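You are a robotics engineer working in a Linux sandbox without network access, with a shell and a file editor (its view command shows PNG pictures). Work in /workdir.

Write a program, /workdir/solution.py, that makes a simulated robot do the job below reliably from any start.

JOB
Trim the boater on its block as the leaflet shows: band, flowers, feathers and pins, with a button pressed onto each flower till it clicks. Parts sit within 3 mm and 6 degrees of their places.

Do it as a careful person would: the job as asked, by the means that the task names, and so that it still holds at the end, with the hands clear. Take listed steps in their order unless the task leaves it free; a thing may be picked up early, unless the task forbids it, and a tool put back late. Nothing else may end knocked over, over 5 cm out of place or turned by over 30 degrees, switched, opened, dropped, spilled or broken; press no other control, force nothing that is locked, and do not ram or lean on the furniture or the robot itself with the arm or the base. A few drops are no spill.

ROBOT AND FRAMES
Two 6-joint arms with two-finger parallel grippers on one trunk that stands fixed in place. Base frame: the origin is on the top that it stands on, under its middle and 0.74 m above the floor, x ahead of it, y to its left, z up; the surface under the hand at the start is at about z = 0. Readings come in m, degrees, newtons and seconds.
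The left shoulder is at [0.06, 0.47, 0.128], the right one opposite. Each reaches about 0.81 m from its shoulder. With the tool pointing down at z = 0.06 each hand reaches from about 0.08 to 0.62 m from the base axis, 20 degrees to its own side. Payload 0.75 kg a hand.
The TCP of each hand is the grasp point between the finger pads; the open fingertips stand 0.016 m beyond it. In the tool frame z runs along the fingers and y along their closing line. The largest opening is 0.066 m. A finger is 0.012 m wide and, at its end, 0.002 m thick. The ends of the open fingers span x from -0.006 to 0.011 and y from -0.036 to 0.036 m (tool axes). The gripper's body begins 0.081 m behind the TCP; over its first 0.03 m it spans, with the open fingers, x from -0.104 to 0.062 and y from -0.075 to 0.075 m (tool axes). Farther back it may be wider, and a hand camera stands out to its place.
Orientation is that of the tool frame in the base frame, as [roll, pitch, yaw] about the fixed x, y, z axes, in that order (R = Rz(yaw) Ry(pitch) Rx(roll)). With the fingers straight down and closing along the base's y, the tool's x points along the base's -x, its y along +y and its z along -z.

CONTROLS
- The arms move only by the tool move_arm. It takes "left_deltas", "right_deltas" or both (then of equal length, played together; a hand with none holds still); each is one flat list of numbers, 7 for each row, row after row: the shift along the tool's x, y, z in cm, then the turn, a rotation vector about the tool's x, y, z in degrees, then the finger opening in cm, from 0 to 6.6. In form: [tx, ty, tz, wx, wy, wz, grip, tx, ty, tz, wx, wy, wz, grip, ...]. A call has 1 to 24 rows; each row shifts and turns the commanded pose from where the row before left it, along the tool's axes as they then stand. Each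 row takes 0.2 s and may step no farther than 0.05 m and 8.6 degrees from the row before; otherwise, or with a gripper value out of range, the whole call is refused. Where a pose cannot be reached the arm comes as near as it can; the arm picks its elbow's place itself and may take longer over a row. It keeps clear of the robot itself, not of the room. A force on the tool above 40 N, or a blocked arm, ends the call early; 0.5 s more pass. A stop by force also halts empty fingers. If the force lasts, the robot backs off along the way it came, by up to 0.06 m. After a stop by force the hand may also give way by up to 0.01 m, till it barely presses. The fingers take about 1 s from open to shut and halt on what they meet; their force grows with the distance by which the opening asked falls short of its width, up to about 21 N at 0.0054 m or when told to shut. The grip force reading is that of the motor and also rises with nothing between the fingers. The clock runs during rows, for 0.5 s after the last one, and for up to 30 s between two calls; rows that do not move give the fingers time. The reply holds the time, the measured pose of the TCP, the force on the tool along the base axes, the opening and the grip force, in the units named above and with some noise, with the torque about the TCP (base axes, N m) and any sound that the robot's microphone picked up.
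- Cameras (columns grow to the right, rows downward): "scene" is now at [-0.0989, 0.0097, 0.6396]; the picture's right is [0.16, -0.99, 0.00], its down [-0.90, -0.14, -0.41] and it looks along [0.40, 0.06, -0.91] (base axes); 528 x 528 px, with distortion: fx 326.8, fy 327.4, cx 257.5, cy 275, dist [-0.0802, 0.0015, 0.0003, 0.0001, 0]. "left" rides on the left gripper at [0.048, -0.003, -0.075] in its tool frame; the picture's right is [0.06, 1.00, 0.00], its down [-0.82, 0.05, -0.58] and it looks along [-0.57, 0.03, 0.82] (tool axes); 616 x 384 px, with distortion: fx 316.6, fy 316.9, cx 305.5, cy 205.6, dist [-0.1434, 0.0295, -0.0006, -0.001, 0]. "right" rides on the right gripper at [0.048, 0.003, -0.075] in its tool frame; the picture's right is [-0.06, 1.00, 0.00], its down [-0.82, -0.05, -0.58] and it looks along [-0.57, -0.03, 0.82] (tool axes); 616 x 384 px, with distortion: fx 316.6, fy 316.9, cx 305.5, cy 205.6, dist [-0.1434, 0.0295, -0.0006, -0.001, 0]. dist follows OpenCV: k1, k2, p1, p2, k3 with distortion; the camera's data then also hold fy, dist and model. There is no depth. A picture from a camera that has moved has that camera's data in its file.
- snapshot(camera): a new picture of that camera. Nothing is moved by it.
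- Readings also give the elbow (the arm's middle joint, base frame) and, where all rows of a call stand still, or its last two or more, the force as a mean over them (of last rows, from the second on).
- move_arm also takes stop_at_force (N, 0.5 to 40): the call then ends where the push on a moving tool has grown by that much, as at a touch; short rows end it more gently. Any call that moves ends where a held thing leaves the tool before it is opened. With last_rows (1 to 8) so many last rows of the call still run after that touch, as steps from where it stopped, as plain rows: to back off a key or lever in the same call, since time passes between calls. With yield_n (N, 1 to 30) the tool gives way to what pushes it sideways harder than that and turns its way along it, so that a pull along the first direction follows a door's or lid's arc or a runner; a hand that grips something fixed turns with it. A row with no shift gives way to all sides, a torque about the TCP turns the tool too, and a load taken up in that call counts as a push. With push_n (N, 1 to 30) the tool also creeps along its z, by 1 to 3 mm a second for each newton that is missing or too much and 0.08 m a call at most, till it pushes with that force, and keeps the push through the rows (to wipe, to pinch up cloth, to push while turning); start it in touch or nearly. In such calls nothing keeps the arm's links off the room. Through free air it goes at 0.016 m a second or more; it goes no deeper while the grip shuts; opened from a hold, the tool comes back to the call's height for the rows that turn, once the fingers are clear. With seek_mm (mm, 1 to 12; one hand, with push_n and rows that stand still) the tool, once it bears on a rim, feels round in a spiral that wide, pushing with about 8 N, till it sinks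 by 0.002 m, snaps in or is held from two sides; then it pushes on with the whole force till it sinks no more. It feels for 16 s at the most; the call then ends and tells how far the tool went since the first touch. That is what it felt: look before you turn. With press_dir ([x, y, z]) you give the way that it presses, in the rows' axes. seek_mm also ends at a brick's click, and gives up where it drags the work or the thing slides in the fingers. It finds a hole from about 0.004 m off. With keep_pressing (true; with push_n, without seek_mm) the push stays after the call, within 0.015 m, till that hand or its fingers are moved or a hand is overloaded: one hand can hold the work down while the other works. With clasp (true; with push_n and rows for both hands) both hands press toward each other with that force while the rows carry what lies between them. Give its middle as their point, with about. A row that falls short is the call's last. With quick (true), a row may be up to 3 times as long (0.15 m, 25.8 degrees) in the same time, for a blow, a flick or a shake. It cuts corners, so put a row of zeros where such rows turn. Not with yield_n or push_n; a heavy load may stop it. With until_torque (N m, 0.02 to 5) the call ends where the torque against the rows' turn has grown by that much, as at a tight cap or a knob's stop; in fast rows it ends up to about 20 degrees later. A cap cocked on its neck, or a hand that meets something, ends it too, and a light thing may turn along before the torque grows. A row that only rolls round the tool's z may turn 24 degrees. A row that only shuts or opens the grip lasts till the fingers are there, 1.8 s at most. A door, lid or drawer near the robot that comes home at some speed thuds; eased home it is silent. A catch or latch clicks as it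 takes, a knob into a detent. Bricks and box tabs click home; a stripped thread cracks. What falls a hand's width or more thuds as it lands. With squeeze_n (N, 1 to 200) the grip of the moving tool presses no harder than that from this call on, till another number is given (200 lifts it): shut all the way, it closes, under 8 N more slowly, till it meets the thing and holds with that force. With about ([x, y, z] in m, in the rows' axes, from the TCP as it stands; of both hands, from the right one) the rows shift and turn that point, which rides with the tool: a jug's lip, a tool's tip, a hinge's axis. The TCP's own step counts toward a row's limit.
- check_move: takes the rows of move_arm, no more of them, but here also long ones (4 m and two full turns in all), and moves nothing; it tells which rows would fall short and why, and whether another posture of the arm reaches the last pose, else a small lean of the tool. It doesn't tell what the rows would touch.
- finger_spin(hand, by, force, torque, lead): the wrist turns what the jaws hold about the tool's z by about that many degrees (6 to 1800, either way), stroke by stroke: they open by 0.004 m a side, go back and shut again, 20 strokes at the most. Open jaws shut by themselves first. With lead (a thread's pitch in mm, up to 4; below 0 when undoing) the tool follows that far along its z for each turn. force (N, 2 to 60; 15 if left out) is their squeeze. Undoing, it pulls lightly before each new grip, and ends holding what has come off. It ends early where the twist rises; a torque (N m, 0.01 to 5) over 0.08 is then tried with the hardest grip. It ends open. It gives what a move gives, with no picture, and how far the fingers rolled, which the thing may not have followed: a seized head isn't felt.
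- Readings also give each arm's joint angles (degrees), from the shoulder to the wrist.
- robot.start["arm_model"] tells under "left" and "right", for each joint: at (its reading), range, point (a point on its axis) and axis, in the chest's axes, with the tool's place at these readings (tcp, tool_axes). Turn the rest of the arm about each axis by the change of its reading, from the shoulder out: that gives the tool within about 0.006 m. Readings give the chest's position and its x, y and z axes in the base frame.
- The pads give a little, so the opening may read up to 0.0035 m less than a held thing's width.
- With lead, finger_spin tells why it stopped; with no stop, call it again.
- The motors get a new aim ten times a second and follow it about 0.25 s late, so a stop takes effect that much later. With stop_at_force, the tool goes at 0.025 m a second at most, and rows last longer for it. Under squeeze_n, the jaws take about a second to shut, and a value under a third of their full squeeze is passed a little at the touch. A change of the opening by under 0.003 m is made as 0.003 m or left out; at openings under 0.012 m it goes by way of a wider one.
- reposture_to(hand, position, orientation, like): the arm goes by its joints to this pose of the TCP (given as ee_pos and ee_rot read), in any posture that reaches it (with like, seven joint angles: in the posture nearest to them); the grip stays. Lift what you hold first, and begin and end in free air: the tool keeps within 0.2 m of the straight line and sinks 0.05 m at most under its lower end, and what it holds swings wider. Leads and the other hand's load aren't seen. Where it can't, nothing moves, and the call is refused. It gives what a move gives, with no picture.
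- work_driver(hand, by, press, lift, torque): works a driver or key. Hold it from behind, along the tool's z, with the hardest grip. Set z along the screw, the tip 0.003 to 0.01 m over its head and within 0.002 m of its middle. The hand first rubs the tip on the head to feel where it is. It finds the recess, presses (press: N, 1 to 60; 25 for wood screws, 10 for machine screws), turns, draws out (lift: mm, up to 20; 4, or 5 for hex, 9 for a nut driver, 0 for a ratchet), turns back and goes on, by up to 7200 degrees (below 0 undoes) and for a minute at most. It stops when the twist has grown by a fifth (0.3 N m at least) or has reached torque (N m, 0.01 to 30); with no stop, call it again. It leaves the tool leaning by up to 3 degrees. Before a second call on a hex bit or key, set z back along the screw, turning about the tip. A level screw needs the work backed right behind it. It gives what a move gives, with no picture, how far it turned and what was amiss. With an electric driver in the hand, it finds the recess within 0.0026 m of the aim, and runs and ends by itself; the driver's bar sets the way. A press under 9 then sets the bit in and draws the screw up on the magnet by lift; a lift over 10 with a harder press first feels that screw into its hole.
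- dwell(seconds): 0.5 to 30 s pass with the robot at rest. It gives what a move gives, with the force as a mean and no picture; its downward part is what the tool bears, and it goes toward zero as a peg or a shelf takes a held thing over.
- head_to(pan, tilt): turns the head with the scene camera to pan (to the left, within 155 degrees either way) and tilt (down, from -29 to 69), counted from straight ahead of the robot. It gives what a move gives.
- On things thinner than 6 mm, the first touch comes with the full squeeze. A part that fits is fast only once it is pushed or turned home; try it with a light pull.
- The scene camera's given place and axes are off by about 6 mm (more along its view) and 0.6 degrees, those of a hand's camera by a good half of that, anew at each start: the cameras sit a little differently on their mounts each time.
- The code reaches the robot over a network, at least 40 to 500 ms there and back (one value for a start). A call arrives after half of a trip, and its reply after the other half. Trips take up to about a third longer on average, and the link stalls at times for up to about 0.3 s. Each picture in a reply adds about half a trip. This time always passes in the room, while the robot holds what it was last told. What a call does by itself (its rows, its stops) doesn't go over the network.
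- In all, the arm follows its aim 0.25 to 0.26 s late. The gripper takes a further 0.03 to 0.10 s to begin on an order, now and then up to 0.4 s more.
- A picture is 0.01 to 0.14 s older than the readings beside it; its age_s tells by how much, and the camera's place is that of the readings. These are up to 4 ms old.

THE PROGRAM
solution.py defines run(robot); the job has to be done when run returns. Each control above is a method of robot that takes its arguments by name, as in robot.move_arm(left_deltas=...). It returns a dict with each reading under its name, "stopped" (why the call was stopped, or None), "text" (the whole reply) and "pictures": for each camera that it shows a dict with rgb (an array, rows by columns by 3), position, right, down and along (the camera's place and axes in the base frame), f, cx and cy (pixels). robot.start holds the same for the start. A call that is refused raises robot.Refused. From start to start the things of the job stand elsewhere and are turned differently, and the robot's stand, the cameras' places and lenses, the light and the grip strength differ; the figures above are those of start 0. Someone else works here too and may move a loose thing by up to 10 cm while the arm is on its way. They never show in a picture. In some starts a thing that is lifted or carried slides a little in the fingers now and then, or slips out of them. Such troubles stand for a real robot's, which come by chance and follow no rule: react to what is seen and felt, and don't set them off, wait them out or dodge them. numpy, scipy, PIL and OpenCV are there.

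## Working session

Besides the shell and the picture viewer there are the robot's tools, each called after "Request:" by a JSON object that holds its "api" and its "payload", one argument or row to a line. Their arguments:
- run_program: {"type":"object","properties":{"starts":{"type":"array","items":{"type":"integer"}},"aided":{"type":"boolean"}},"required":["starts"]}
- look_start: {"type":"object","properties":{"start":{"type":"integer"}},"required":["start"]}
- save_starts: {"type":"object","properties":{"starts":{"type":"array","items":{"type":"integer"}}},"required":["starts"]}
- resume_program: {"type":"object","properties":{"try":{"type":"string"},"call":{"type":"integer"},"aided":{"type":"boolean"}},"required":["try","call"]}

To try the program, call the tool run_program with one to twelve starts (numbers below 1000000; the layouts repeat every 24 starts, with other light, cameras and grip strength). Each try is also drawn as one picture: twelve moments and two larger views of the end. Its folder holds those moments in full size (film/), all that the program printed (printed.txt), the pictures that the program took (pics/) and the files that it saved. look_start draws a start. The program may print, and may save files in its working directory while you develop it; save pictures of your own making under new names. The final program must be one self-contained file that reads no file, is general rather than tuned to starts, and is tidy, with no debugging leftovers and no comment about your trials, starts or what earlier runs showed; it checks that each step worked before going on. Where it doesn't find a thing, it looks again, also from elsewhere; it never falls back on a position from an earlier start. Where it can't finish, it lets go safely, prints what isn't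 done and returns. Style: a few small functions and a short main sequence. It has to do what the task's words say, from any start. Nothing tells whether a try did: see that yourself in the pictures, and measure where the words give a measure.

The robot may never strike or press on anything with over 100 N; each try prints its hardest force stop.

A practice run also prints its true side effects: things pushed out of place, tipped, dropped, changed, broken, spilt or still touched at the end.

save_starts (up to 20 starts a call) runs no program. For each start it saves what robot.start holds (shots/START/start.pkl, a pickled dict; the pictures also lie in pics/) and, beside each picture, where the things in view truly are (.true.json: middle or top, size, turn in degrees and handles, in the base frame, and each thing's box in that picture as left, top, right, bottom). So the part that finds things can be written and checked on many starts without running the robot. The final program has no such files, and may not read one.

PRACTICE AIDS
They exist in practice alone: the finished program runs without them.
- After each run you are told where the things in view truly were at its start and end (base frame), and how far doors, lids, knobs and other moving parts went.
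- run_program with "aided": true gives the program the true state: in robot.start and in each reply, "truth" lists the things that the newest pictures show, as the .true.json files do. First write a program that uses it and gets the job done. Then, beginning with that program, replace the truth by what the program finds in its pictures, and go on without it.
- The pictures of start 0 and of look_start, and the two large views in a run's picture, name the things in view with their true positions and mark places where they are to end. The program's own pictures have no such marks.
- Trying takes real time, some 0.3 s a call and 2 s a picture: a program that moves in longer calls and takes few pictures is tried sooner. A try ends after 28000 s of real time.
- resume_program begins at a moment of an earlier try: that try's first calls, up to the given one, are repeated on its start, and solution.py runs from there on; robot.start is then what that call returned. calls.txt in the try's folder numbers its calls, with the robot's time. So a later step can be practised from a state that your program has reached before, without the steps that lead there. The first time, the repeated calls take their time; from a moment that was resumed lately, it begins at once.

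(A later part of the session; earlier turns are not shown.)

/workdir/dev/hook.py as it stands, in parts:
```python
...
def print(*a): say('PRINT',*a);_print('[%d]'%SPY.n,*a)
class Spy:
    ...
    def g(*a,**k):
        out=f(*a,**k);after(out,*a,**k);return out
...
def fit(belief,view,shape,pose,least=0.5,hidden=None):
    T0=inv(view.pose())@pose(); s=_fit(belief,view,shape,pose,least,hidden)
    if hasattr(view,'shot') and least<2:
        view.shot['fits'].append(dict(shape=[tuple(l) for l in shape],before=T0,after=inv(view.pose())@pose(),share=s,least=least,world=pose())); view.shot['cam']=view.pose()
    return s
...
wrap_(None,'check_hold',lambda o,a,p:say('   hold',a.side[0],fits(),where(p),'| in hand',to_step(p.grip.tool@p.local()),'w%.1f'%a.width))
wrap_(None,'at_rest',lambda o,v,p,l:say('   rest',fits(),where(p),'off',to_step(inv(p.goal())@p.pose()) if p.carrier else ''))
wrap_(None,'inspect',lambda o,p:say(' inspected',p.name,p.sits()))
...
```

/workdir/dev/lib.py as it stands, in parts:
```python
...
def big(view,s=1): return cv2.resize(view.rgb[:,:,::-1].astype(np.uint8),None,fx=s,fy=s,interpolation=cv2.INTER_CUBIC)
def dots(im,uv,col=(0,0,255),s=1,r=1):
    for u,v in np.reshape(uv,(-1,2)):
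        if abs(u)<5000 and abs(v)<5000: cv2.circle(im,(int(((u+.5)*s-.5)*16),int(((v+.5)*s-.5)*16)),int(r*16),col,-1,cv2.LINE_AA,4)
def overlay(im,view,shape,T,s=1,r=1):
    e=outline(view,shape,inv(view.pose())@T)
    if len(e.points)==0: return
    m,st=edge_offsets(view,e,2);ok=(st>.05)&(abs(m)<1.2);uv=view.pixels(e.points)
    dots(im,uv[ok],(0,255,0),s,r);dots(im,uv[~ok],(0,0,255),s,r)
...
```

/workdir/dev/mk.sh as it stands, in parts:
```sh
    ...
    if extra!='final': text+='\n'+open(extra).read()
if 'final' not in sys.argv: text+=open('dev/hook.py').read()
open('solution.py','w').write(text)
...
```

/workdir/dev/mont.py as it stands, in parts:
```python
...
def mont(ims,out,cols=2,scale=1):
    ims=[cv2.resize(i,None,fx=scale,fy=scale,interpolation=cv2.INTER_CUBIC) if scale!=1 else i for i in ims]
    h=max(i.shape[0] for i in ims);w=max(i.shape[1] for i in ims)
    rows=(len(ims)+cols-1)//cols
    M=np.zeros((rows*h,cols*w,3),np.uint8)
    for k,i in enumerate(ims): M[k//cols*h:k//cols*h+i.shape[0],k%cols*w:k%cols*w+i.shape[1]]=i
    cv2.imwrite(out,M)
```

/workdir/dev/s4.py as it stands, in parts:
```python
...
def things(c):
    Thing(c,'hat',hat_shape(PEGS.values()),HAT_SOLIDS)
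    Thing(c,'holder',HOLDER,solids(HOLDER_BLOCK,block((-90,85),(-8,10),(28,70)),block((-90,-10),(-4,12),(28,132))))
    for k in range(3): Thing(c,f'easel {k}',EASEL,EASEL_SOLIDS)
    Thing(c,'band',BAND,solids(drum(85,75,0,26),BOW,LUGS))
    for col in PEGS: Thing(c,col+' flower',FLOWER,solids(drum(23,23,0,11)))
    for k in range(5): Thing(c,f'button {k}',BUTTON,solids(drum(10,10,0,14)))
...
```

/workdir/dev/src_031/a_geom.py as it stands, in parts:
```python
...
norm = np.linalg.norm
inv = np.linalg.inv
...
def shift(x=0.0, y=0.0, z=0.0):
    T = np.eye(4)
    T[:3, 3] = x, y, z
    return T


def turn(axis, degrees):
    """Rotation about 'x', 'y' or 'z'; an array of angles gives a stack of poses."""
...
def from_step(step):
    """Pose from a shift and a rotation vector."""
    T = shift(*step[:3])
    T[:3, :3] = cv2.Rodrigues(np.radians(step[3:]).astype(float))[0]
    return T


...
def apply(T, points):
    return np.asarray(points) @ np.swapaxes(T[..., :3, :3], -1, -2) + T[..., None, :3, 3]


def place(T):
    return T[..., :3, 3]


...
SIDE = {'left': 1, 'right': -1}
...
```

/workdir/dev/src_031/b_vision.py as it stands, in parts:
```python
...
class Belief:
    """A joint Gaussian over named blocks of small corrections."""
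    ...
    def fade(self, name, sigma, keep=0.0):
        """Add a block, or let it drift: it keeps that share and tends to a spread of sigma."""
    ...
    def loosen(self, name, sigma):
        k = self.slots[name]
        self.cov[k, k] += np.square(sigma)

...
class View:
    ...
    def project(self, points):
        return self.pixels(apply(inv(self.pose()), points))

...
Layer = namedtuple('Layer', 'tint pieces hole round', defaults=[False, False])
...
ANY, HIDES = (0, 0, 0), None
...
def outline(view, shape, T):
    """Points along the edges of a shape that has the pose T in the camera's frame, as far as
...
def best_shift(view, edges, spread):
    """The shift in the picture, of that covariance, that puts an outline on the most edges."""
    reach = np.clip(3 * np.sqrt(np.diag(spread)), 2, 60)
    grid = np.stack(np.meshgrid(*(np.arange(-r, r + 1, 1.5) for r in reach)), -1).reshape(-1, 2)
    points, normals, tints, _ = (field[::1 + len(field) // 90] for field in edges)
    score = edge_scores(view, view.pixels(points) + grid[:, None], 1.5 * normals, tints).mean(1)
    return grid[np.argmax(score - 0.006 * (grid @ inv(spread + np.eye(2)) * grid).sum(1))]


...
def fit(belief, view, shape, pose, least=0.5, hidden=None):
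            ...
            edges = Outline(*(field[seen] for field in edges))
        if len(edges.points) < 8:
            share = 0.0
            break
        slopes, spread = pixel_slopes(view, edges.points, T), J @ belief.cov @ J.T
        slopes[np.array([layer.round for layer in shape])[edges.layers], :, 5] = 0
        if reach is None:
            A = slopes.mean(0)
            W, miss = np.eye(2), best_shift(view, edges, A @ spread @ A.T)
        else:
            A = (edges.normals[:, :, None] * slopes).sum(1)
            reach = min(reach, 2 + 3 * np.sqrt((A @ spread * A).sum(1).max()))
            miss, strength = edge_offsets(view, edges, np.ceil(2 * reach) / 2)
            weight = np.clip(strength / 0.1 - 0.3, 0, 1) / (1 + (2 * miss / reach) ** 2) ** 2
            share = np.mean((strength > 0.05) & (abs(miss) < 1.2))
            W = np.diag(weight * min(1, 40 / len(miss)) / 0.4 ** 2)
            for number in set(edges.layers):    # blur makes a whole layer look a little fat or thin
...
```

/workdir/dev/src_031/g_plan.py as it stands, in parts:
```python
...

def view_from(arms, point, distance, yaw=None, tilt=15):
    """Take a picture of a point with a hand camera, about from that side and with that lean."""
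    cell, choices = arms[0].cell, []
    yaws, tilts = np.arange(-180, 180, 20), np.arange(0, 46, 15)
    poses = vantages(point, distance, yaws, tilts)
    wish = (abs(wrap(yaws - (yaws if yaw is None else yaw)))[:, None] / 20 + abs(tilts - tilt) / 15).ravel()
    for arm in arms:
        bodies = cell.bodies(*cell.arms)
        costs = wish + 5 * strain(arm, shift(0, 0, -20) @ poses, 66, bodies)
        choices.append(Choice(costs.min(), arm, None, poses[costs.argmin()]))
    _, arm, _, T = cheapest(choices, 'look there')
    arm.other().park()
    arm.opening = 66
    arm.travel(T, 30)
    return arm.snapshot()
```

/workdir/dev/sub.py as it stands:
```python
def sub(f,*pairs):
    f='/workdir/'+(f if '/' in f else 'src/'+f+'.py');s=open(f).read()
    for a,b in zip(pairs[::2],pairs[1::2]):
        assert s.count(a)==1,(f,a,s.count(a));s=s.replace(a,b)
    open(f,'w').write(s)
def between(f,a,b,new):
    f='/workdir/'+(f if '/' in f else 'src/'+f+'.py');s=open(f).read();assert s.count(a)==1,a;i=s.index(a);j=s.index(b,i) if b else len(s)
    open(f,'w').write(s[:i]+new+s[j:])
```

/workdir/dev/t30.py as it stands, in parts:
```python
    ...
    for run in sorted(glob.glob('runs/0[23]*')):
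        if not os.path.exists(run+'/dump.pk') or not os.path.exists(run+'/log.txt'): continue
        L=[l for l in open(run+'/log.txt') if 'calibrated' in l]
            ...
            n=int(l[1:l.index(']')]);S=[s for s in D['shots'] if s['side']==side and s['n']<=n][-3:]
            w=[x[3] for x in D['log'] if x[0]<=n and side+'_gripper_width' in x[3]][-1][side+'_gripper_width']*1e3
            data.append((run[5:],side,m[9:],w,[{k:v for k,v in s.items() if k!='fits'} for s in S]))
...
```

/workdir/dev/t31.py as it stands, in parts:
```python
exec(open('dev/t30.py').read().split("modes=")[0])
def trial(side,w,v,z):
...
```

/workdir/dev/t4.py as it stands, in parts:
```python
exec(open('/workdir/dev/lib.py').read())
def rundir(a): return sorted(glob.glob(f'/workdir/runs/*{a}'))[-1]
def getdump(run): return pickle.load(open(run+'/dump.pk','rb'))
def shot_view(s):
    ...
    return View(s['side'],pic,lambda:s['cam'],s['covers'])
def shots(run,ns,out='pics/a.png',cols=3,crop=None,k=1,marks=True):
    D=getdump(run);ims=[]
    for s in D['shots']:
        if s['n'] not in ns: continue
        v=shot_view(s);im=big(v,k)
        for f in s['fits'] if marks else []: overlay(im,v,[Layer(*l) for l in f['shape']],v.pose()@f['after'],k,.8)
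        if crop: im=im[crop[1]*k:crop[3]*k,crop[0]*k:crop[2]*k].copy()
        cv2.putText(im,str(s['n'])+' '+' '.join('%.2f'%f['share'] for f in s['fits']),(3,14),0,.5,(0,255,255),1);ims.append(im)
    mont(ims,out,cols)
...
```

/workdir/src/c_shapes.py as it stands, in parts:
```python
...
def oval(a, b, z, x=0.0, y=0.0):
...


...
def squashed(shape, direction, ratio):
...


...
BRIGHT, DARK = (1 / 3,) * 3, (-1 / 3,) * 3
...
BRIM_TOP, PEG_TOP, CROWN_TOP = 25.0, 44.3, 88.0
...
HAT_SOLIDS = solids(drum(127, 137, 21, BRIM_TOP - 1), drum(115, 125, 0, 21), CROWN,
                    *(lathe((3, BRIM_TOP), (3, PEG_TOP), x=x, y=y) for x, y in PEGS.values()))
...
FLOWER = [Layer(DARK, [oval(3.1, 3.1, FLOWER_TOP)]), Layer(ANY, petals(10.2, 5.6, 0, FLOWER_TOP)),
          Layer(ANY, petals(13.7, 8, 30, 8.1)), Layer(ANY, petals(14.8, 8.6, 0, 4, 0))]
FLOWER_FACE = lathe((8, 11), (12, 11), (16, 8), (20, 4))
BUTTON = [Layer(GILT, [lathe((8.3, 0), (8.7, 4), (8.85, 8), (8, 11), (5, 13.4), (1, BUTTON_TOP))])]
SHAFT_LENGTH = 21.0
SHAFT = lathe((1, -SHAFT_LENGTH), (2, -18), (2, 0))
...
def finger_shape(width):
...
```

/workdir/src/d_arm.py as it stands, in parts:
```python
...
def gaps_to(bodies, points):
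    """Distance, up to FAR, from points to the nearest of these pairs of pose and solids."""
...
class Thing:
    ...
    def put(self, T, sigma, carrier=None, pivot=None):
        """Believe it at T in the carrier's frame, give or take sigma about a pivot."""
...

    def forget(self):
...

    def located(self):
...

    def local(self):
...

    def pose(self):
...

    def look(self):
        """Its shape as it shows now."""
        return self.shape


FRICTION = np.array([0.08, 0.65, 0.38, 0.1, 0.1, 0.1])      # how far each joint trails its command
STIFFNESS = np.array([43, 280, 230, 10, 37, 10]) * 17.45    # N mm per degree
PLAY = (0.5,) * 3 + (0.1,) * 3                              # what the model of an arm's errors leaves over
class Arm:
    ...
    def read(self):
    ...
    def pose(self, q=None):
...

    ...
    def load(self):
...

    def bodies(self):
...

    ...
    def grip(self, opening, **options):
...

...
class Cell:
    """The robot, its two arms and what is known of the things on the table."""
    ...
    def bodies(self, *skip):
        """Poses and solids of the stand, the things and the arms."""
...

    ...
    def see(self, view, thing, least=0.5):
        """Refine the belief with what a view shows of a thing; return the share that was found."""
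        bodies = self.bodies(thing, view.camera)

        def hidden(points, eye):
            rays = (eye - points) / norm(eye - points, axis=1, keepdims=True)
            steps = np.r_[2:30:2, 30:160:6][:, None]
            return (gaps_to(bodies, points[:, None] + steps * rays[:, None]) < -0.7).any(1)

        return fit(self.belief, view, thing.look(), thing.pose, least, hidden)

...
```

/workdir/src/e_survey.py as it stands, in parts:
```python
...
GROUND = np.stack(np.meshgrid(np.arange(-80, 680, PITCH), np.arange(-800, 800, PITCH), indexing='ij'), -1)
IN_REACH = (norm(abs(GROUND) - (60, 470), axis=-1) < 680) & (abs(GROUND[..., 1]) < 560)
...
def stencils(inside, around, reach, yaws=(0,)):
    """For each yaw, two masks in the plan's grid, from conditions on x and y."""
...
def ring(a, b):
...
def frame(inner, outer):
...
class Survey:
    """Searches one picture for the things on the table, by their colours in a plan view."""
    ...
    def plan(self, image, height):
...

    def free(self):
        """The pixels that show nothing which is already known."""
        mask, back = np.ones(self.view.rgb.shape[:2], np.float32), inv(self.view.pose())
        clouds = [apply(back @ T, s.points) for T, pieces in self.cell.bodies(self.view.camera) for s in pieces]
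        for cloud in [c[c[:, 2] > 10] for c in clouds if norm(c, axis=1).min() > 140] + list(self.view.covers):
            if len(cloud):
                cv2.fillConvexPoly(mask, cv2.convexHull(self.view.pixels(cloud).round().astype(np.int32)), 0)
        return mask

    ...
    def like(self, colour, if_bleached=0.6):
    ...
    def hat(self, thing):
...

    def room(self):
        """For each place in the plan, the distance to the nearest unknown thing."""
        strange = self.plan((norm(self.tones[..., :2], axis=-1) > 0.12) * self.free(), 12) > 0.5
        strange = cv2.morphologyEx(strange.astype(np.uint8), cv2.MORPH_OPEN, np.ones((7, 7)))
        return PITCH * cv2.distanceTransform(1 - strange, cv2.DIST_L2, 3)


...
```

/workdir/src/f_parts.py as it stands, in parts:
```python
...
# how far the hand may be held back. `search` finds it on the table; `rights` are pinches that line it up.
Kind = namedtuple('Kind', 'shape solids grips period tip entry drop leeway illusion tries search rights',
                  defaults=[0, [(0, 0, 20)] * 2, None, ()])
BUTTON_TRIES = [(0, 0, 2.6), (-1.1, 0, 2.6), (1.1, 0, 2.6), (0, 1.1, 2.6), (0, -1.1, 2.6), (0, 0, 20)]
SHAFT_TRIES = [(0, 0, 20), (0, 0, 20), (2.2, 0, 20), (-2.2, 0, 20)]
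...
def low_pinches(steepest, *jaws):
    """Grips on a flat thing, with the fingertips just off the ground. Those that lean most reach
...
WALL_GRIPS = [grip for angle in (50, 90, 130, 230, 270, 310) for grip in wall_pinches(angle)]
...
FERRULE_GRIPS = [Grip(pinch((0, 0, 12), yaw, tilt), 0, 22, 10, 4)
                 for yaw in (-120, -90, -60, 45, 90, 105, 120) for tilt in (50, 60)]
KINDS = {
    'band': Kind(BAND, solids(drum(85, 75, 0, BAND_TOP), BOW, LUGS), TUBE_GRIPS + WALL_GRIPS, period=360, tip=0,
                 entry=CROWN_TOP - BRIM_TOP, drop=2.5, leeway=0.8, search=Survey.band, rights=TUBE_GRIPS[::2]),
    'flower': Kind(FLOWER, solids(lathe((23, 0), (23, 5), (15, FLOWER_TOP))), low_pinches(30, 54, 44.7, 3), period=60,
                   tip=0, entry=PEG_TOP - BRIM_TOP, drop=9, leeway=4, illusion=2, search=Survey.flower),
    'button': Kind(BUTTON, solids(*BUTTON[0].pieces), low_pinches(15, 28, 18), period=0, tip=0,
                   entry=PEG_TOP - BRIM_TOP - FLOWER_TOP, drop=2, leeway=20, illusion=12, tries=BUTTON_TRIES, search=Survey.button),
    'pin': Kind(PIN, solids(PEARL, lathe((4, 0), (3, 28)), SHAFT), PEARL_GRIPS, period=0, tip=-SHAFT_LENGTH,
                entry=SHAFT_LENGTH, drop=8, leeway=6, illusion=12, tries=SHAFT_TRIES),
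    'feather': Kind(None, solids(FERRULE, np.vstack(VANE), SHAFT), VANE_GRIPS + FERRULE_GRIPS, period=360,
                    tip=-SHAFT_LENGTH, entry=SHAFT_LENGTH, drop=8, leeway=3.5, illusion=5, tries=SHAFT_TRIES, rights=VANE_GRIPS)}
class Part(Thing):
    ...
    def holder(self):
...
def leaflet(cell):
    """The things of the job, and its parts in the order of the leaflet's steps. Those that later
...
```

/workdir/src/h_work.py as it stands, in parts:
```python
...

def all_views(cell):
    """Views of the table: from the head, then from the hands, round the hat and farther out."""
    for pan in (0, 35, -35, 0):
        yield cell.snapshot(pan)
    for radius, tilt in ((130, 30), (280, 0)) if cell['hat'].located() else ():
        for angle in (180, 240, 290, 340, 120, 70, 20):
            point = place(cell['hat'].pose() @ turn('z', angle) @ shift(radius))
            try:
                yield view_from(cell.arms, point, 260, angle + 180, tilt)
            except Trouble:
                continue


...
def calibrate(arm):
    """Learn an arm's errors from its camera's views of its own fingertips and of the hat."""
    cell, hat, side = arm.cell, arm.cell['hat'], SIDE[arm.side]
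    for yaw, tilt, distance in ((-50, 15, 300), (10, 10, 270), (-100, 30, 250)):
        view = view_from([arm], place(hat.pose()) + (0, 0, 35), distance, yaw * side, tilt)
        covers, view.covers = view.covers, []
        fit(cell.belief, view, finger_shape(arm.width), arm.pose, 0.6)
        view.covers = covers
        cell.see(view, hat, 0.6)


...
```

```bash
cd /workdir; cat > dev/t33.py <<'P'
exec(open('dev/t30.py').read().split("modes=")[0])
if not os.path.exists('dev/fingers2.pk'):
    out=[]
    for r,side,m,w,S in data:
        D=getdump('runs/'+r);W={x[0]:x[3][side+'_gripper_width']*1e3 for x in D['log'] if side+'_gripper_width' in x[3]}
        firsts=[int(l[1:l.index(']')]) for l in open('runs/'+r+'/log.txt') if '  first '+side[0] in l]
        ex=[(W[max(k for k in W if k<=s['n'])],{k:v for k,v in s.items() if k!='fits'}) for s in D['shots'] if s['n'] in firsts and s['side']==side]
        out.append([e for e in ex if e[0]<30][:1]+[e for e in ex if 50<e[0]<56][:1])
    pickle.dump(out,open('dev/fingers2.pk','wb'))
extra=pickle.load(open('dev/fingers2.pk','rb'))
N=0
for (r,side,m,w,S),ex in zip(data,extra):
    if not ex or ex[0][0]>30: continue
    N+=1;b=Belief();b.fade('m',(3.5,)*3+(.4,)*3);s=SIDE[side];o=[]
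    for ww,x in ex+[(w,x) for x in S]:
        v=shot_view(x);v.covers=[];v.pose=lambda: shift(48,-3*s,-74.7)@turn('z',90-3.45*s)@turn('x',-35.1)@from_step(b['m'])
        b.loosen('m',(.3,.3,.7,.05,.05,.05))
        sh=fit(b,v,finger_shape(ww),lambda:np.eye(4),.6);o.append('w%d %.2f z%.1f'%(ww,sh,b['m'][2]))
    if abs(b['m']-m)[:3].max()>1.2 or sh<.9 or N<5: print(r,side,m[:3],'->',b['m'][:3],*o,sep=' | ')
print(N)
P
python3 dev/t33.py
```

```text
022_start49 | left | [-1.8 -2.8  2.8] | -> | [-1.8 -2.8  2.8] | w28 0.98 z2.1 | w66 0.98 z2.7 | w66 0.98 z2.8 | w66 0.95 z2.8
022_start59 | left | [1.7 0.1 1.8] | -> | [1.5 0.1 1.9] | w26 0.89 z1.1 | w65 0.95 z1.7 | w65 0.98 z1.8 | w65 0.99 z1.9
022_start61 | left | [-1.7  0.2  1.8] | -> | [-1.9  0.3  1.8] | w26 0.88 z1.0 | w65 0.97 z1.7 | w65 1.00 z1.8 | w65 0.95 z1.8
022_start62 | left | [ 0.9  3.1 -3.4] | -> | [ 0.7  3.2 -3.4] | w25 0.86 z-3.6 | w65 0.99 z-3.5 | w65 0.99 z-3.4 | w65 1.00 z-3.4
027_start100 | right | [-3.9  2.8 -0.2] | -> | [-3.4  2.7 -0.3] | w28 0.99 z-0.9 | w54 1.00 z-0.7 | w66 0.98 z-0.3 | w66 1.00 z-0.3 | w66 0.89 z-0.3
027_start102 | right | [-0.8 -1.5 -3. ] | -> | [-0.4 -1.6 -3. ] | w28 0.98 z-3.4 | w54 1.00 z-3.1 | w66 0.97 z-3.1 | w66 0.99 z-3.0 | w66 0.89 z-3.0
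030_start100 | right | [-3.9  2.9 -0.4] | -> | [-3.4  2.7 -0.3] | w26 1.00 z-1.1 | w54 0.98 z-0.8 | w66 0.95 z-0.6 | w66 0.99 z-0.6 | w66 0.89 z-0.3
031_start113 | right | [-2.6  2.  -1.1] | -> | [-2.1  1.9 -1.1] | w26 1.00 z-1.9 | w54 0.71 z-1.6 | w66 0.98 z-1.2 | w66 1.00 z-1.2 | w66 0.89 z-1.1
031_start122 | right | [ 0.8  1.5 -1.7] | -> | [ 1.2  1.6 -1.7] | w29 1.00 z-1.9 | w54 0.66 z-2.0 | w66 0.78 z-1.8 | w66 0.85 z-1.6 | w66 0.82 z-1.7
031_start122 | left | [-2.7  0.7 -1.8] | -> | [-2.9  0.8 -1.9] | w27 0.81 z-2.4 | w66 0.80 z-2.2 | w66 0.78 z-1.8 | w66 0.89 z-1.9
031_start123 | left | [3.7 2.2 0.7] | -> | [-1.2  4.4 -8. ] | w27 0.91 z-8.8 | w66 0.97 z-8.1 | w66 1.00 z-8.0 | w66 0.99 z-8.0
031_start58 | right | [ 2.9  3.3 -4.1] | -> | [ 3.1  3.4 -4.5] | w28 0.86 z-4.4 | w54 0.97 z-4.3 | w66 0.70 z-4.2 | w66 0.75 z-4.6 | w66 0.73 z-4.5
032_start124 | right | [-0.5 -3.8 -0.3] | -> | [-0.1 -3.9 -0.4] | w29 0.99 z-0.5 | w53 0.98 z-0.4 | w66 0.98 z-0.4 | w66 0.95 z-0.3 | w66 0.85 z-0.4
032_start130 | right | [-2.9 -1.4  0.2] | -> | [ 2.8  0.4 -8.1] | w28 1.00 z-8.3 | w54 1.00 z-8.2 | w66 0.91 z-8.1 | w66 0.94 z-8.1 | w66 0.94 z-8.1
032_start58 | right | [ 2.9  3.2 -4.2] | -> | [ 3.2  3.4 -4.5] | w27 0.88 z-3.3 | w54 1.00 z-4.0 | w66 0.77 z-4.1 | w66 0.77 z-4.7 | w66 0.71 z-4.5
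033_start202 | right | [3.7 5.  3.8] | -> | [2.3 4.  7.3] | w28 1.00 z6.7 | w53 1.00 z7.2 | w66 0.95 z7.3 | w66 0.99 z7.3 | w66 0.96 z7.3
033_start207 | right | [ 4.5 -3.1  2.2] | -> | [-0.5 -0.9 -7.8] | w28 1.00 z-8.2 | w54 0.96 z-8.1 | w65 0.96 z-7.9 | w65 0.98 z-7.8 | w65 0.88 z-7.8
033_start208 | right | [ 0.3 -3.8  2.1] | -> | [ 0.5 -3.7  2.1] | w28 0.95 z1.7 | w53 0.97 z2.3 | w66 0.95 z2.1 | w66 0.99 z2.2 | w66 0.89 z2.1
033_start209 | right | [-0.9  4.6  1.4] | -> | [-0.5  4.6  1.4] | w27 1.00 z0.7 | w54 0.79 z1.0 | w65 0.97 z1.2 | w65 0.99 z1.4 | w65 0.89 z1.4
111
```

```bash
cd /workdir; sed -e "s/^        b.loosen.*//" -e "s/for ww,x in ex+\[(w,x) for x in S\]:/for ww,x in ex+[(w,x) for x in S[:2]]:/" -e "s/>1.2 or sh<.9 or N<5/>.6/" dev/t33.py > dev/t34.py; python3 dev/t34.py
```

```text
031_start123 | left | [3.7 2.2 0.7] | -> | [-1.   4.3 -8. ] | w27 0.91 z-8.8 | w66 0.98 z-8.0 | w66 1.00 z-8.0
032_start130 | right | [-2.9 -1.4  0.2] | -> | [ 2.6  0.3 -8.1] | w28 1.00 z-8.3 | w54 1.00 z-8.2 | w66 0.91 z-8.1 | w66 0.95 z-8.1
033_start202 | right | [3.7 5.  3.8] | -> | [2.1 4.1 7.2] | w28 1.00 z6.6 | w53 1.00 z7.2 | w66 0.94 z7.1 | w66 0.99 z7.2
033_start207 | right | [ 4.5 -3.1  2.2] | -> | [-0.8 -0.9 -7.9] | w28 1.00 z-8.2 | w54 0.96 z-8.2 | w65 0.95 z-8.0 | w65 0.98 z-7.9
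111
```

```bash
cd /workdir; python3 - <<'P'
exec(open('dev/sub.py').read())
sub('h_work','''    """Learn an arm's errors from its camera's views of its own fingertips and of the hat."""''','''    """Learn an arm's errors from its camera's views of the hat and of its own fingertips, which are
    surest to be found when they are close together."""''',
'''    for yaw, tilt, distance in ((-50, 15, 300), (10, 10, 270), (-100, 30, 250)):
        view = view_from([arm], place(hat.pose()) + (0, 0, 35), distance, yaw * side, tilt)''','''    for yaw, tilt, distance, opening in ((-50, 15, 300, 26), (10, 10, 270, 50), (-100, 30, 250, 66)):
        view = view_from([arm], place(hat.pose()) + (0, 0, 35), distance, yaw * side, tilt, opening)''')
sub('g_plan','yaw=None, tilt=15):','yaw=None, tilt=15, opening=66):','    arm.opening = 66\n','    arm.opening = opening\n')
sub('dev/hook.py',"if p.carrier else ''))","if p.carrier and p.seat.located() else ''))")
P
cat > dev/s0.py <<'P'
exec(open('/workdir/dev/t4.py').read().split("if __name__")[0])
def stray_sets(): 
    for run in sorted(glob.glob('/workdir/runs/03[3-9]*')):
        if os.path.exists(run+'/strays.pk'):
            S={s['n']:s for s in getdump(run)['shots']}
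            yield run.split('/')[-1],[dict(k,shot=S[k['n']]) for k in pickle.load(open(run+'/strays.pk','rb'))]
P
python3 - <<'P'
exec(open('dev/s0.py').read())
ims=[]
for r,K in stray_sets():
    seen=set()
    for k in K:
        if isinstance(k['what'],tuple) and k['what'][0] not in seen:
            seen.add(k['what'][0]);v=shot_view(k['shot']);c=v.project([k['what'][1]])[0];h=150 if k['what'][0]=='band' else 75
            im=cv2.resize(cv2.getRectSubPix(big(v),(2*h,2*h),tuple(map(float,c))),(200,200),interpolation=cv2.INTER_CUBIC)
            cv2.putText(im,'%s %d %s'%(r[-3:],k['n'],k['what'][0][:3]+k['what'][0].split()[-1][:3]),(3,14),0,.45,(0,255,255),1);ims.append(im)
mont(ims,'pics/a.png',8)
P
```

```text
(no output)
```

View /workdir/pics/a.png

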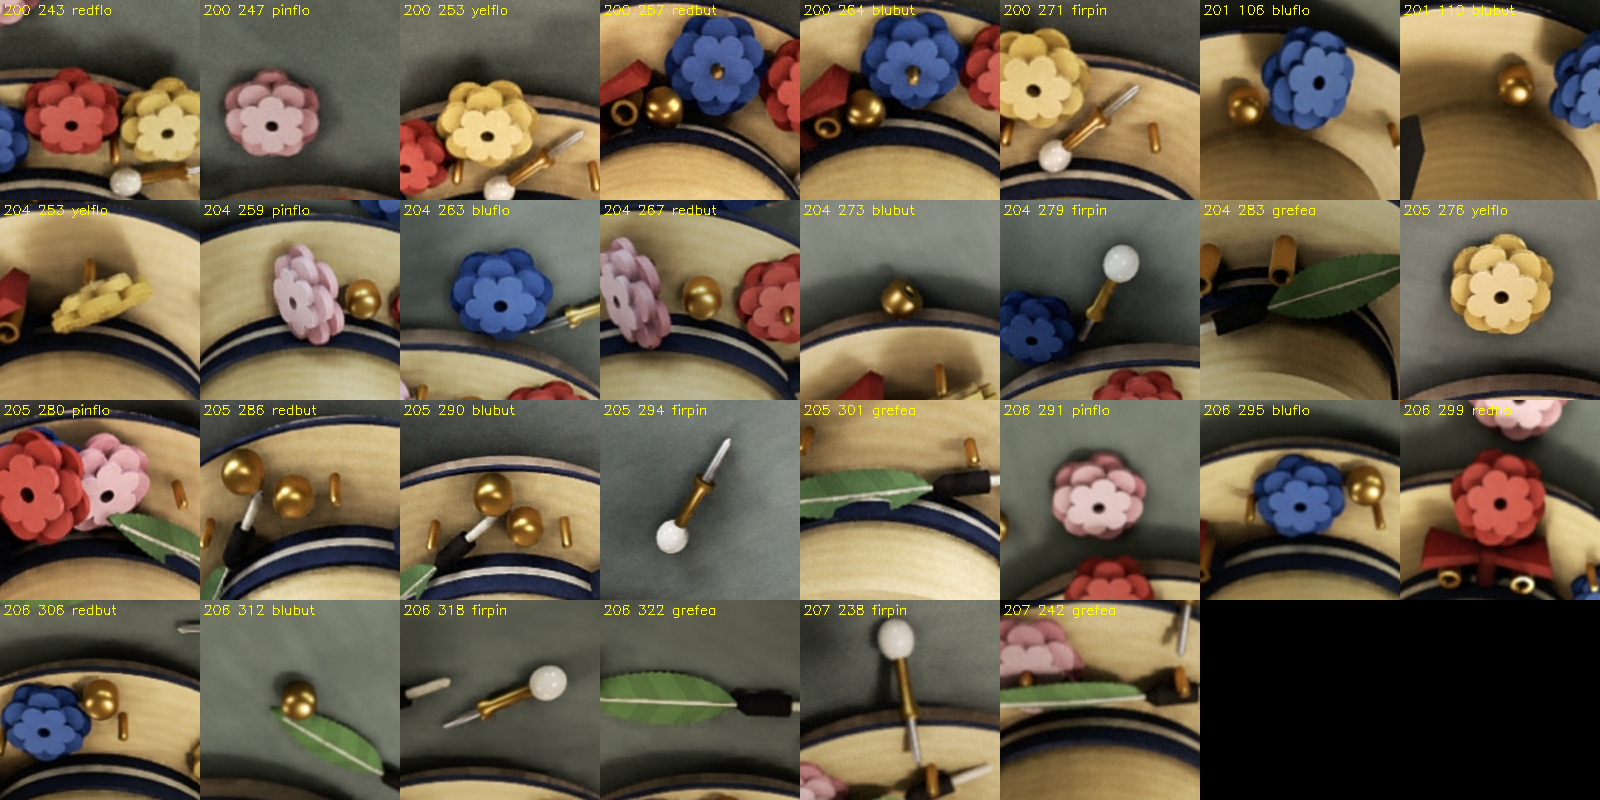

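```bash
cd /workdir; cat >> dev/s0.py <<'P'
class Fake: pass
def rebuild(k):
    r=Fake();r.start=k['reply'];cell=Cell(r);leaflet(cell)
    for a in cell.arms:
        cell.belief.mean[cell.belief.slots[a.side]]=k['errors'][a.side]
    cell.belief.cov*=0
    for t in cell.things.values():
        t.forget()
        if t.name in k['poses']: t.put(k['poses'][t.name],(.3,)*3+(.1,)*3)
    v=shot_view(k['shot']);v.camera=next((a for a in cell.arms if a.side==k['shot']['side']),None)
    return cell,v
def key(name): return name.replace(' flower',' felt') if name.endswith('flower') else name if 'feather' in name else 'hat pin' if 'pin' in name.split() else name.split()[-1]
P
python3 - <<'P'
exec(open('dev/s0.py').read())
ims=[]
for r,K in stray_sets():
  for k in K:
    if (r[-3:],k['n']) in (('200',253),('204',253),('206',306)) or (r[-3:]=='200' and k is K[0]):
        cell,v=rebuild(k);s=Survey(cell,v)
        L=s.tones[...,2];hp=abs(cv2.GaussianBlur(L,(0,0),.8)-cv2.GaussianBlur(L,(0,0),2.5))
        sat=norm(s.tones[...,:2],axis=-1)
        row=[big(v)]+[cv2.cvtColor((255*np.clip(x,0,1)).astype(np.uint8),8) for x in (s.like('yellow'),sat,hp/.06)]
        if v.camera is None: row=[cv2.resize(x[100:292,100:408],(616,384)) for x in row]
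        ims+=[cv2.resize(x,None,fx=.75,fy=.75,interpolation=cv2.INTER_AREA) for x in row]
mont(ims,'pics/a.png',4)
P
```

```text
(no output)
```

View /workdir/pics/a.png

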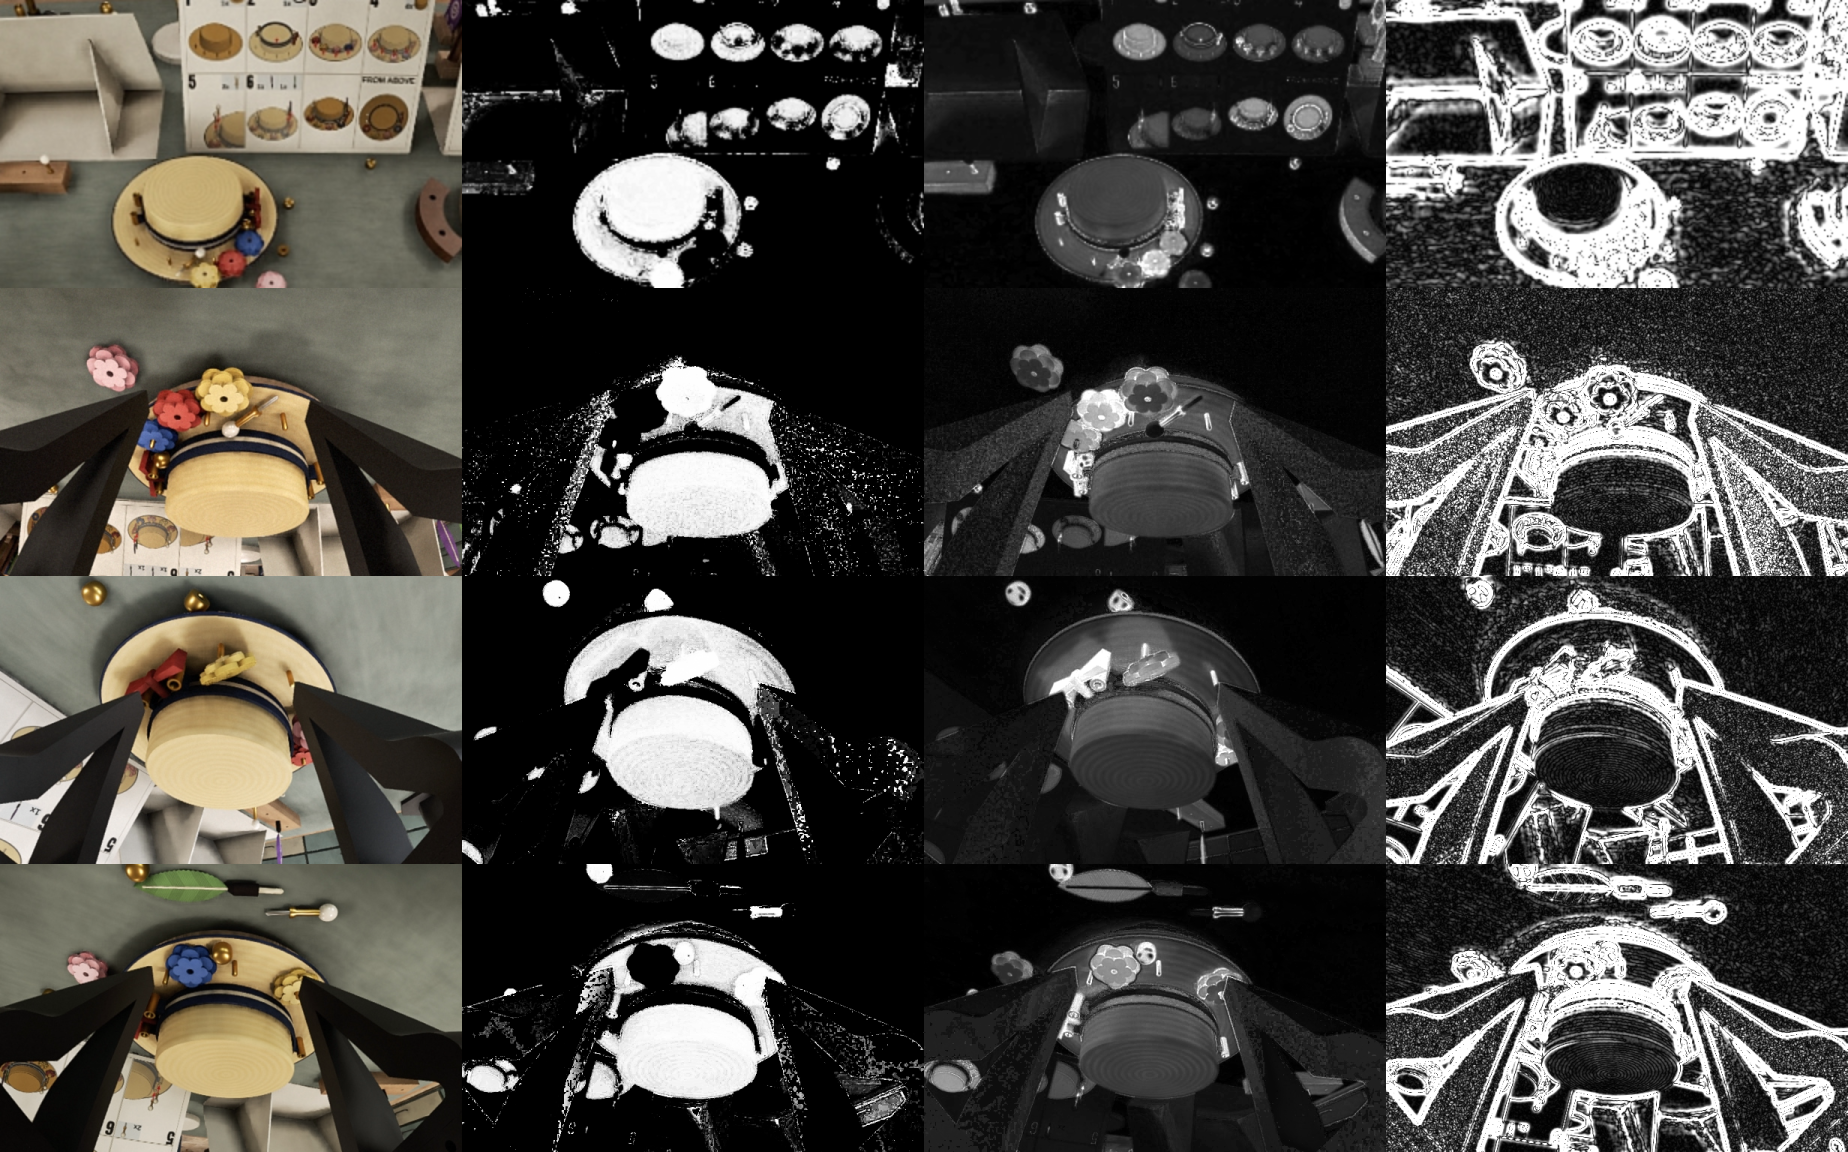

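```bash
cd /workdir; cp -r src dev/src_033; python3 - <<'P'
exec(open('dev/sub.py').read())
sub('b_vision','''    """The shift in the picture, of that covariance, that puts an outline on the most edges."""''',
'''    """The shift in the picture, of that covariance, that puts an outline on the most edges; and its score."""''',
'''    return grid[np.argmax(score - 0.006 * (grid @ inv(spread + np.eye(2)) * grid).sum(1))]''',
'''    score -= 0.006 * (grid @ inv(spread + np.eye(2)) * grid).sum(1)
    return grid[score.argmax()], score.max()''',
'best_shift(view, edges, A @ spread @ A.T)','best_shift(view, edges, A @ spread @ A.T)[0]')
sub('c_shapes','FLOWER_FACE =','''FLOWER_BACK = [Layer(DARK, [oval(3.1, 3.1, 0)]), FLOWER[3], FLOWER[2]]
FLOWER_FACE =''','SHAFT_LENGTH = 21.0','''BUTTON_BACK = [Layer(DARK, [oval(3.2, 3.2, 0)]), Layer(ANY, [oval(8.3, 8.3, 0)]), *BUTTON]
SHAFT_LENGTH = 21.0''')
sub('d_arm','''    def look(self):
        """Its shape as it shows now."""''','''    def look(self, eye):
        """Its shape as it shows from that point of its own frame."""''',
'''        return fit(self.belief, view, thing.look(), thing.pose, least, hidden)''',
'''        shape = thing.look(place(inv(thing.pose()) @ view.pose()))
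        return fit(self.belief, view, shape, thing.pose, least, hidden)''')
sub('f_parts','''    def look(self):
        """Felt and feathers are squashed by the fingers."""
        if self.holder() and self.grip.squeeze < 200:
            return squashed(self.shape, self.local()[1, :3], np.clip(self.carrier.width / self.grip.width, 0.6, 1))
        return self.shape
''','''    def look(self, eye):
        """Felt and feathers are squashed by the fingers."""
        shape = self.kind.back if eye[2] < 0 and self.kind.back else self.shape
        if self.holder() and self.grip.squeeze < 200:
            return squashed(shape, self.local()[1, :3], np.clip(self.carrier.width / self.grip.width, 0.6, 1))
        return shape
''',"""tries search rights',
                  defaults=[0, [(0, 0, 20)] * 2, None, ()])""","""tries search rights back',
                  defaults=[0, [(0, 0, 20)] * 2, None, (), None])""",
"'shape solids grips period tip entry drop leeway illusion","'shape solids grips patch tilts period tip entry drop leeway illusion",
"TUBE_GRIPS + WALL_GRIPS, period=360,","TUBE_GRIPS + WALL_GRIPS, Patch('red', (97, 0, 16), 30), (0, 45), period=360,",
"low_pinches(30, 54, 44.7, 3), period=60,","low_pinches(30, 54, 44.7, 3), Patch(None, (0, 0, 5), 20), (0, 180), back=FLOWER_BACK, period=60,",
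"low_pinches(15, 28, 18), period=0,","low_pinches(15, 28, 18), Patch('gilt', (0, 0, 7), 8), (0, 180), back=BUTTON_BACK, period=0,",
"PEARL_GRIPS, period=0,","PEARL_GRIPS, Patch('gilt', (0, 0, 13), 12), (0, 150), period=0,",
"VANE_GRIPS + FERRULE_GRIPS, period=360,","VANE_GRIPS + FERRULE_GRIPS, Patch(None, (0, 2.7, 62), 35), (0, 150), period=360,",
"BUTTON_TRIES = [","Patch = namedtuple('Patch', 'colour middle radius')\nBUTTON_TRIES = [")
sub('e_survey','''    def free(self):
        """The pixels that show nothing which is already known."""''','''    def free(self, *clear):
        """The pixels that show nothing which is already known, but for the solids that count as clear."""''',
'''        clouds = [apply(back @ T, s.points) for T, pieces in self.cell.bodies(self.view.camera) for s in pieces]''',
'''        clouds = [apply(back @ T, s.points) for T, pieces in self.cell.bodies(self.view.camera)
                  for s in pieces if s not in clear]''',
'''    def room(self):''','''    def stray(self, part):
        """Where a part's patch of colour shows best, on the table or on the straw, the nearer to where
        it was lost the better."""
        (colour, _, radius), free = part.kind.patch, self.free(*HAT_SOLIDS[:3])
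        image, straw = self.like(colour or part.name.split()[0], 0) * free, free > self.free()
        if straw.any():
            tones = self.tones[straw][:, :2]
            image[straw] *= np.clip(norm(tones - np.median(tones, 0), axis=1) / 0.08 - 0.5, 0, 1)
        inside, around = (cv2.filter2D(self.plan(image, BRIM_TOP), -1, mask / mask.sum()) for mask in
                          stencils(ring(0, radius), ring(radius + 6, radius + 14), radius + 14)[0])
        doubts = sum(norm(GROUND - point[:2], axis=-1) < radius + 10 for point in self.cell.doubts)
        score = (inside - around) * IN_REACH * 0.4 ** doubts / (1 + norm(GROUND - part.lost[:2], axis=-1) / 300)
        return np.r_[GROUND.reshape(-1, 2)[score.argmax()], BRIM_TOP] if score.max() > 0.06 else None

    def room(self):''')
sub('h_work','''def all_views(cell):''','''def resting(view, part, point, attitudes):
    """For each attitude, the pose in which a part comes to rest, if its patch keeps to the ray through a point."""
    eye = place(view.pose())
    poses = shift(*point) @ attitudes @ shift(*np.negative(part.kind.patch.middle))
    moves = np.outer(np.arange(100, -30, -3), (eye - point) / (eye - point)[2])
    cloud = apply(poses, part.cloud[::1 + len(part.cloud) // 40])[:, None] + moves[:, None]
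    gaps = np.minimum(gaps_to(part.cell.bodies(*part.cell.arms, part), cloud), cloud[..., 2]).min(2)
    poses[:, :3, 3] += moves[np.argmax(gaps < 1, 1)]
    return poses


def promise(view, part, T):
    """How well a part's outline meets the edges in a view near the pose T, and the pose where it does."""
    relative = inv(view.pose()) @ T
    edges = outline(view, part.look(place(inv(relative))), relative)
    if len(edges.points) < 8:
        return -1, T
    pixels, score = best_shift(view, edges, np.eye(2) * (1 + part.kind.patch.radius / 5) ** 2)
    return score, view.pose() @ shift(*pixels / view.focus * relative[2, 3]) @ relative


def recognise(view, part, point):
    """Find out how a part lies, whose patch shows about at that point; return the share that was found."""
    def support(T):
        part.put(T, (3, 3, 8, 10, 10, 10))
        share = part.cell.see(view, part, 0.3)
        relative = inv(view.pose()) @ part.pose()
        return (share - 0.5) * len(outline(view, part.look(place(inv(relative))), relative).points) ** 0.5, share, part.pose()

    rng = np.random.default_rng(0)
    tilts = np.degrees(np.arccos(rng.uniform(*np.cos(np.radians(part.kind.tilts))[::-1], 400)))
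    attitudes = turn('z', rng.uniform(0, 360, 400)) @ turn('y', tilts) @ turn('z', rng.uniform(0, 360, 400))
    guesses = sorted((promise(view, part, T) for T in resting(view, part, point, attitudes)), key=lambda g: -g[0])
    _, share, T = max((support(T) for _, T in guesses[:12]), key=lambda s: s[0])
    part.put(T, (3, 3, 8, 10, 10, 10))
    return part.cell.see(view, part)


def all_views(cell):''')
P
cat > dev/s1.py <<'P'
exec(open('dev/s0.py').read())
MID={'band':(4.4,0,13),'flower':(0,0,5.5),'button':(0,0,7),'pin':(0,0,10.3),'feather':(0,1.4,41.5)}
ims=[];only=sys.argv[1].split(',') if len(sys.argv)>1 else None
for r,K in stray_sets():
  for k in K:
    if not isinstance(k['what'],tuple): continue
    name,c=k['what'];kind=name.split()[-1]
    if only and kind not in only: continue
    cell,v=rebuild(k);p=cell[name];p.forget();p.lost=c+(10,-10,0)
    for a in cell.arms: cell.belief.fade(a.side+' play',PLAY)
    t=min((t for t in k['truth'] if key(name) in t['name']),key=lambda t:norm(np.array(t['centre'])*1e3-c),default=None)
    t0=time.time();pt=Survey(cell,v).stray(p)
    if pt is None: print(r[-3:],k['n'],name,'no candidate');continue
    sh=recognise(v,p,pt);T=p.pose();d=apply(T,[MID[kind]])[0]-c
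    print(r[-3:],k['n'],name[:3],kind,'share %.2f'%sh,'off',d.round(0),'tilt %d true %s'%(np.degrees(np.arccos(np.clip(T[2,2],-1,1))),t and t['tilt']),'%.0fs'%(time.time()-t0))
    im=big(v,2);overlay(im,v,p.look(place(inv(T)@v.pose())),T,2,1);dots(im,v.project([pt]),(255,0,255),2,4)
    h={'band':300,'feather':220}.get(kind,130)
    im=cv2.resize(cv2.getRectSubPix(im,(2*h,2*h),tuple(map(float,2*v.project([c])[0]))),(220,220),interpolation=cv2.INTER_AREA)
    cv2.putText(im,'%s %d %.2f'%(r[-3:],k['n'],sh),(3,14),0,.45,(0,255,255),1);ims.append(im)
mont(ims,'pics/%s.png'%(sys.argv[2] if len(sys.argv)>2 else 'a'),8)
P
(python3 dev/s1.py flower,band a > /tmp/a.txt 2>&1 &  python3 dev/s1.py button,pin,feather b > /tmp/b.txt 2>&1; wait); cat /tmp/a.txt /tmp/b.txt
```

```text
200 243 red flower share 0.94 off [15. -5.  2.] tilt 0 true 0 15s
200 245 red flower share 0.94 off [16. -6.  2.] tilt 0 true 0 16s
200 247 pin flower share 0.96 off [16. -4.  1.] tilt 0 true 0 11s
200 249 pin flower share 0.94 off [17. -6.  1.] tilt 0 true 0 12s
200 253 yel flower share 0.94 off [15. -5.  2.] tilt 0 true 0 13s
200 255 yel flower share 0.94 off [16. -6.  2.] tilt 0 true 0 15s
201 106 blu flower share 0.98 off [-10.  -6.   1.] tilt 33 true 33 14s
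201 108 blu flower share 0.51 off [ -8. -13.   4.] tilt 41 true 33 15s
204 253 yel flower share 0.52 off [ 2.  2. 11.] tilt 101 true 129 16s
204 255 yel flower share 0.43 off [  5. -27.  -7.] tilt 177 true 129 13s
204 259 pin flower share 0.90 off [-1.  2.  2.] tilt 52 true 52 15s
204 261 pin flower share 0.86 off [-1.  1.  1.] tilt 50 true 52 17s
204 263 blu flower share 1.00 off [-1.  1.  2.] tilt 0 true 0 14s
204 265 blu flower share 0.98 off [-1. -0.  2.] tilt 0 true 0 14s
205 276 yel flower share 0.94 off [-5. -1.  1.] tilt 0 true 0 11s
205 278 yel flower share 0.95 off [-5. -2.  1.] tilt 0 true 0 11s
205 280 pin flower share 0.76 off [-5. -2. -1.] tilt 18 true 19 17s
205 282 pin flower share 0.50 off [-304.  454.   -5.] tilt 85 true 19 8s
206 291 pin flower share 0.92 off [ 1. -0.  2.] tilt 0 true 0 13s
206 293 pin flower share 0.96 off [ 3. -0.  1.] tilt 0 true 0 12s
206 295 blu flower share 0.96 off [-1. -0.  2.] tilt 0 true 0 10s
206 297 blu flower share 0.99 off [ 1. -2.  1.] tilt 0 true 0 11s
206 299 red flower share 1.00 off [ 0. -1.  2.] tilt 20 true 20 10s
206 301 red flower share 0.95 off [ 2. -0.  1.] tilt 20 true 20 11s
200 257 red button share 0.67 off [ 16. -14.   5.] tilt 67 true 63 8s
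200 262 red button share 0.29 off [ 28. -28.   3.] tilt 98 true 63 7s
200 264 blu button share 1.00 off [-12. -62. -32.] tilt 46 true 63 5s
200 266 blu button share 0.94 off [-18. -60. -34.] tilt 34 true 63 3s
200 271 fir pin share 0.61 off [  50. -148.  -15.] tilt 130 true 86 5s
200 273 fir pin share 0.85 off [17. -5. -0.] tilt 87 true 86 7s
201 110 blu button share 0.32 off [-34. -26.   1.] tilt 122 true 0 4s
201 112 blu button share 0.52 off [-27. -28.   9.] tilt 66 true 0 5s
204 267 red button share 1.00 off [-0.  1.  1.] tilt 1 true 0 5s
204 269 red button share 0.35 off [ 3. 15.  6.] tilt 135 true 0 6s
204 273 blu button share 0.96 off [-0. -0.  2.] tilt 56 true 90 3s
204 275 blu button share 0.92 off [ 2. -2.  1.] tilt 90 true 90 3s
204 279 fir pin share 0.00 off [  28. -142.   28.] tilt 138 true 86 6s
204 281 fir pin share 0.89 off [  5. -51.  43.] tilt 73 true 86 5s
204 283 gre feather share 0.82 off [2. 3. 1.] tilt 118 true 116 15s
204 285 gre feather share 0.67 off [ 8. 33. 16.] tilt 59 true 116 16s
205 286 red button share 0.71 off [ -19. -107.    0.] tilt 148 true 0 8s
205 288 red button share 1.00 off [-3. -2.  0.] tilt 1 true 0 5s
205 290 blu button share 1.00 off [-5. -1. -1.] tilt 68 true 0 4s
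205 292 blu button share 0.93 off [-5. -3.  0.] tilt 61 true 0 8s
205 294 fir pin share 0.81 off [ 10. -80.  35.] tilt 37 true 86 5s
205 296 fir pin share 0.53 off [  22. -183.   34.] tilt 52 true 86 8s
205 301 gre feather share 0.66 off [-7. -4.  6.] tilt 77 true 83 17s
205 305 gre feather share 0.56 off [-7. -3.  9.] tilt 95 true 83 16s
206 306 red button share 0.91 off [-1.  0. -0.] tilt 71 true 0 5s
206 310 red button share 0.92 off [ 1. -3.  3.] tilt 17 true 0 5s
206 312 blu button share 0.96 off [ 0. -1. -1.] tilt 75 true 0 3s
206 314 blu button share 0.96 off [ 1. -1.  1.] tilt 4 true 0 2s
206 318 fir pin share 0.80 off [ 34. -48.  43.] tilt 34 true 86 6s
206 320 fir pin share 0.56 off [ 49. -62.  34.] tilt 127 true 86 7s
206 322 gre feather share 0.70 off [-6. -6. 18.] tilt 117 true 88 12s
206 326 gre feather share 0.68 off [  0. -16.  17.] tilt 131 true 88 13s
207 238 fir pin share 0.67 off [ 20. -11.  31.] tilt 43 true 121 5s
207 240 fir pin share 0.42 off [ 16. -37.  41.] tilt 49 true 121 8s
207 242 gre feather share 0.57 off [-0. 30. 22.] tilt 107 true 78 14s
207 244 gre feather share 0.68 off [21. 12.  5.] tilt 93 true 78 18s
```

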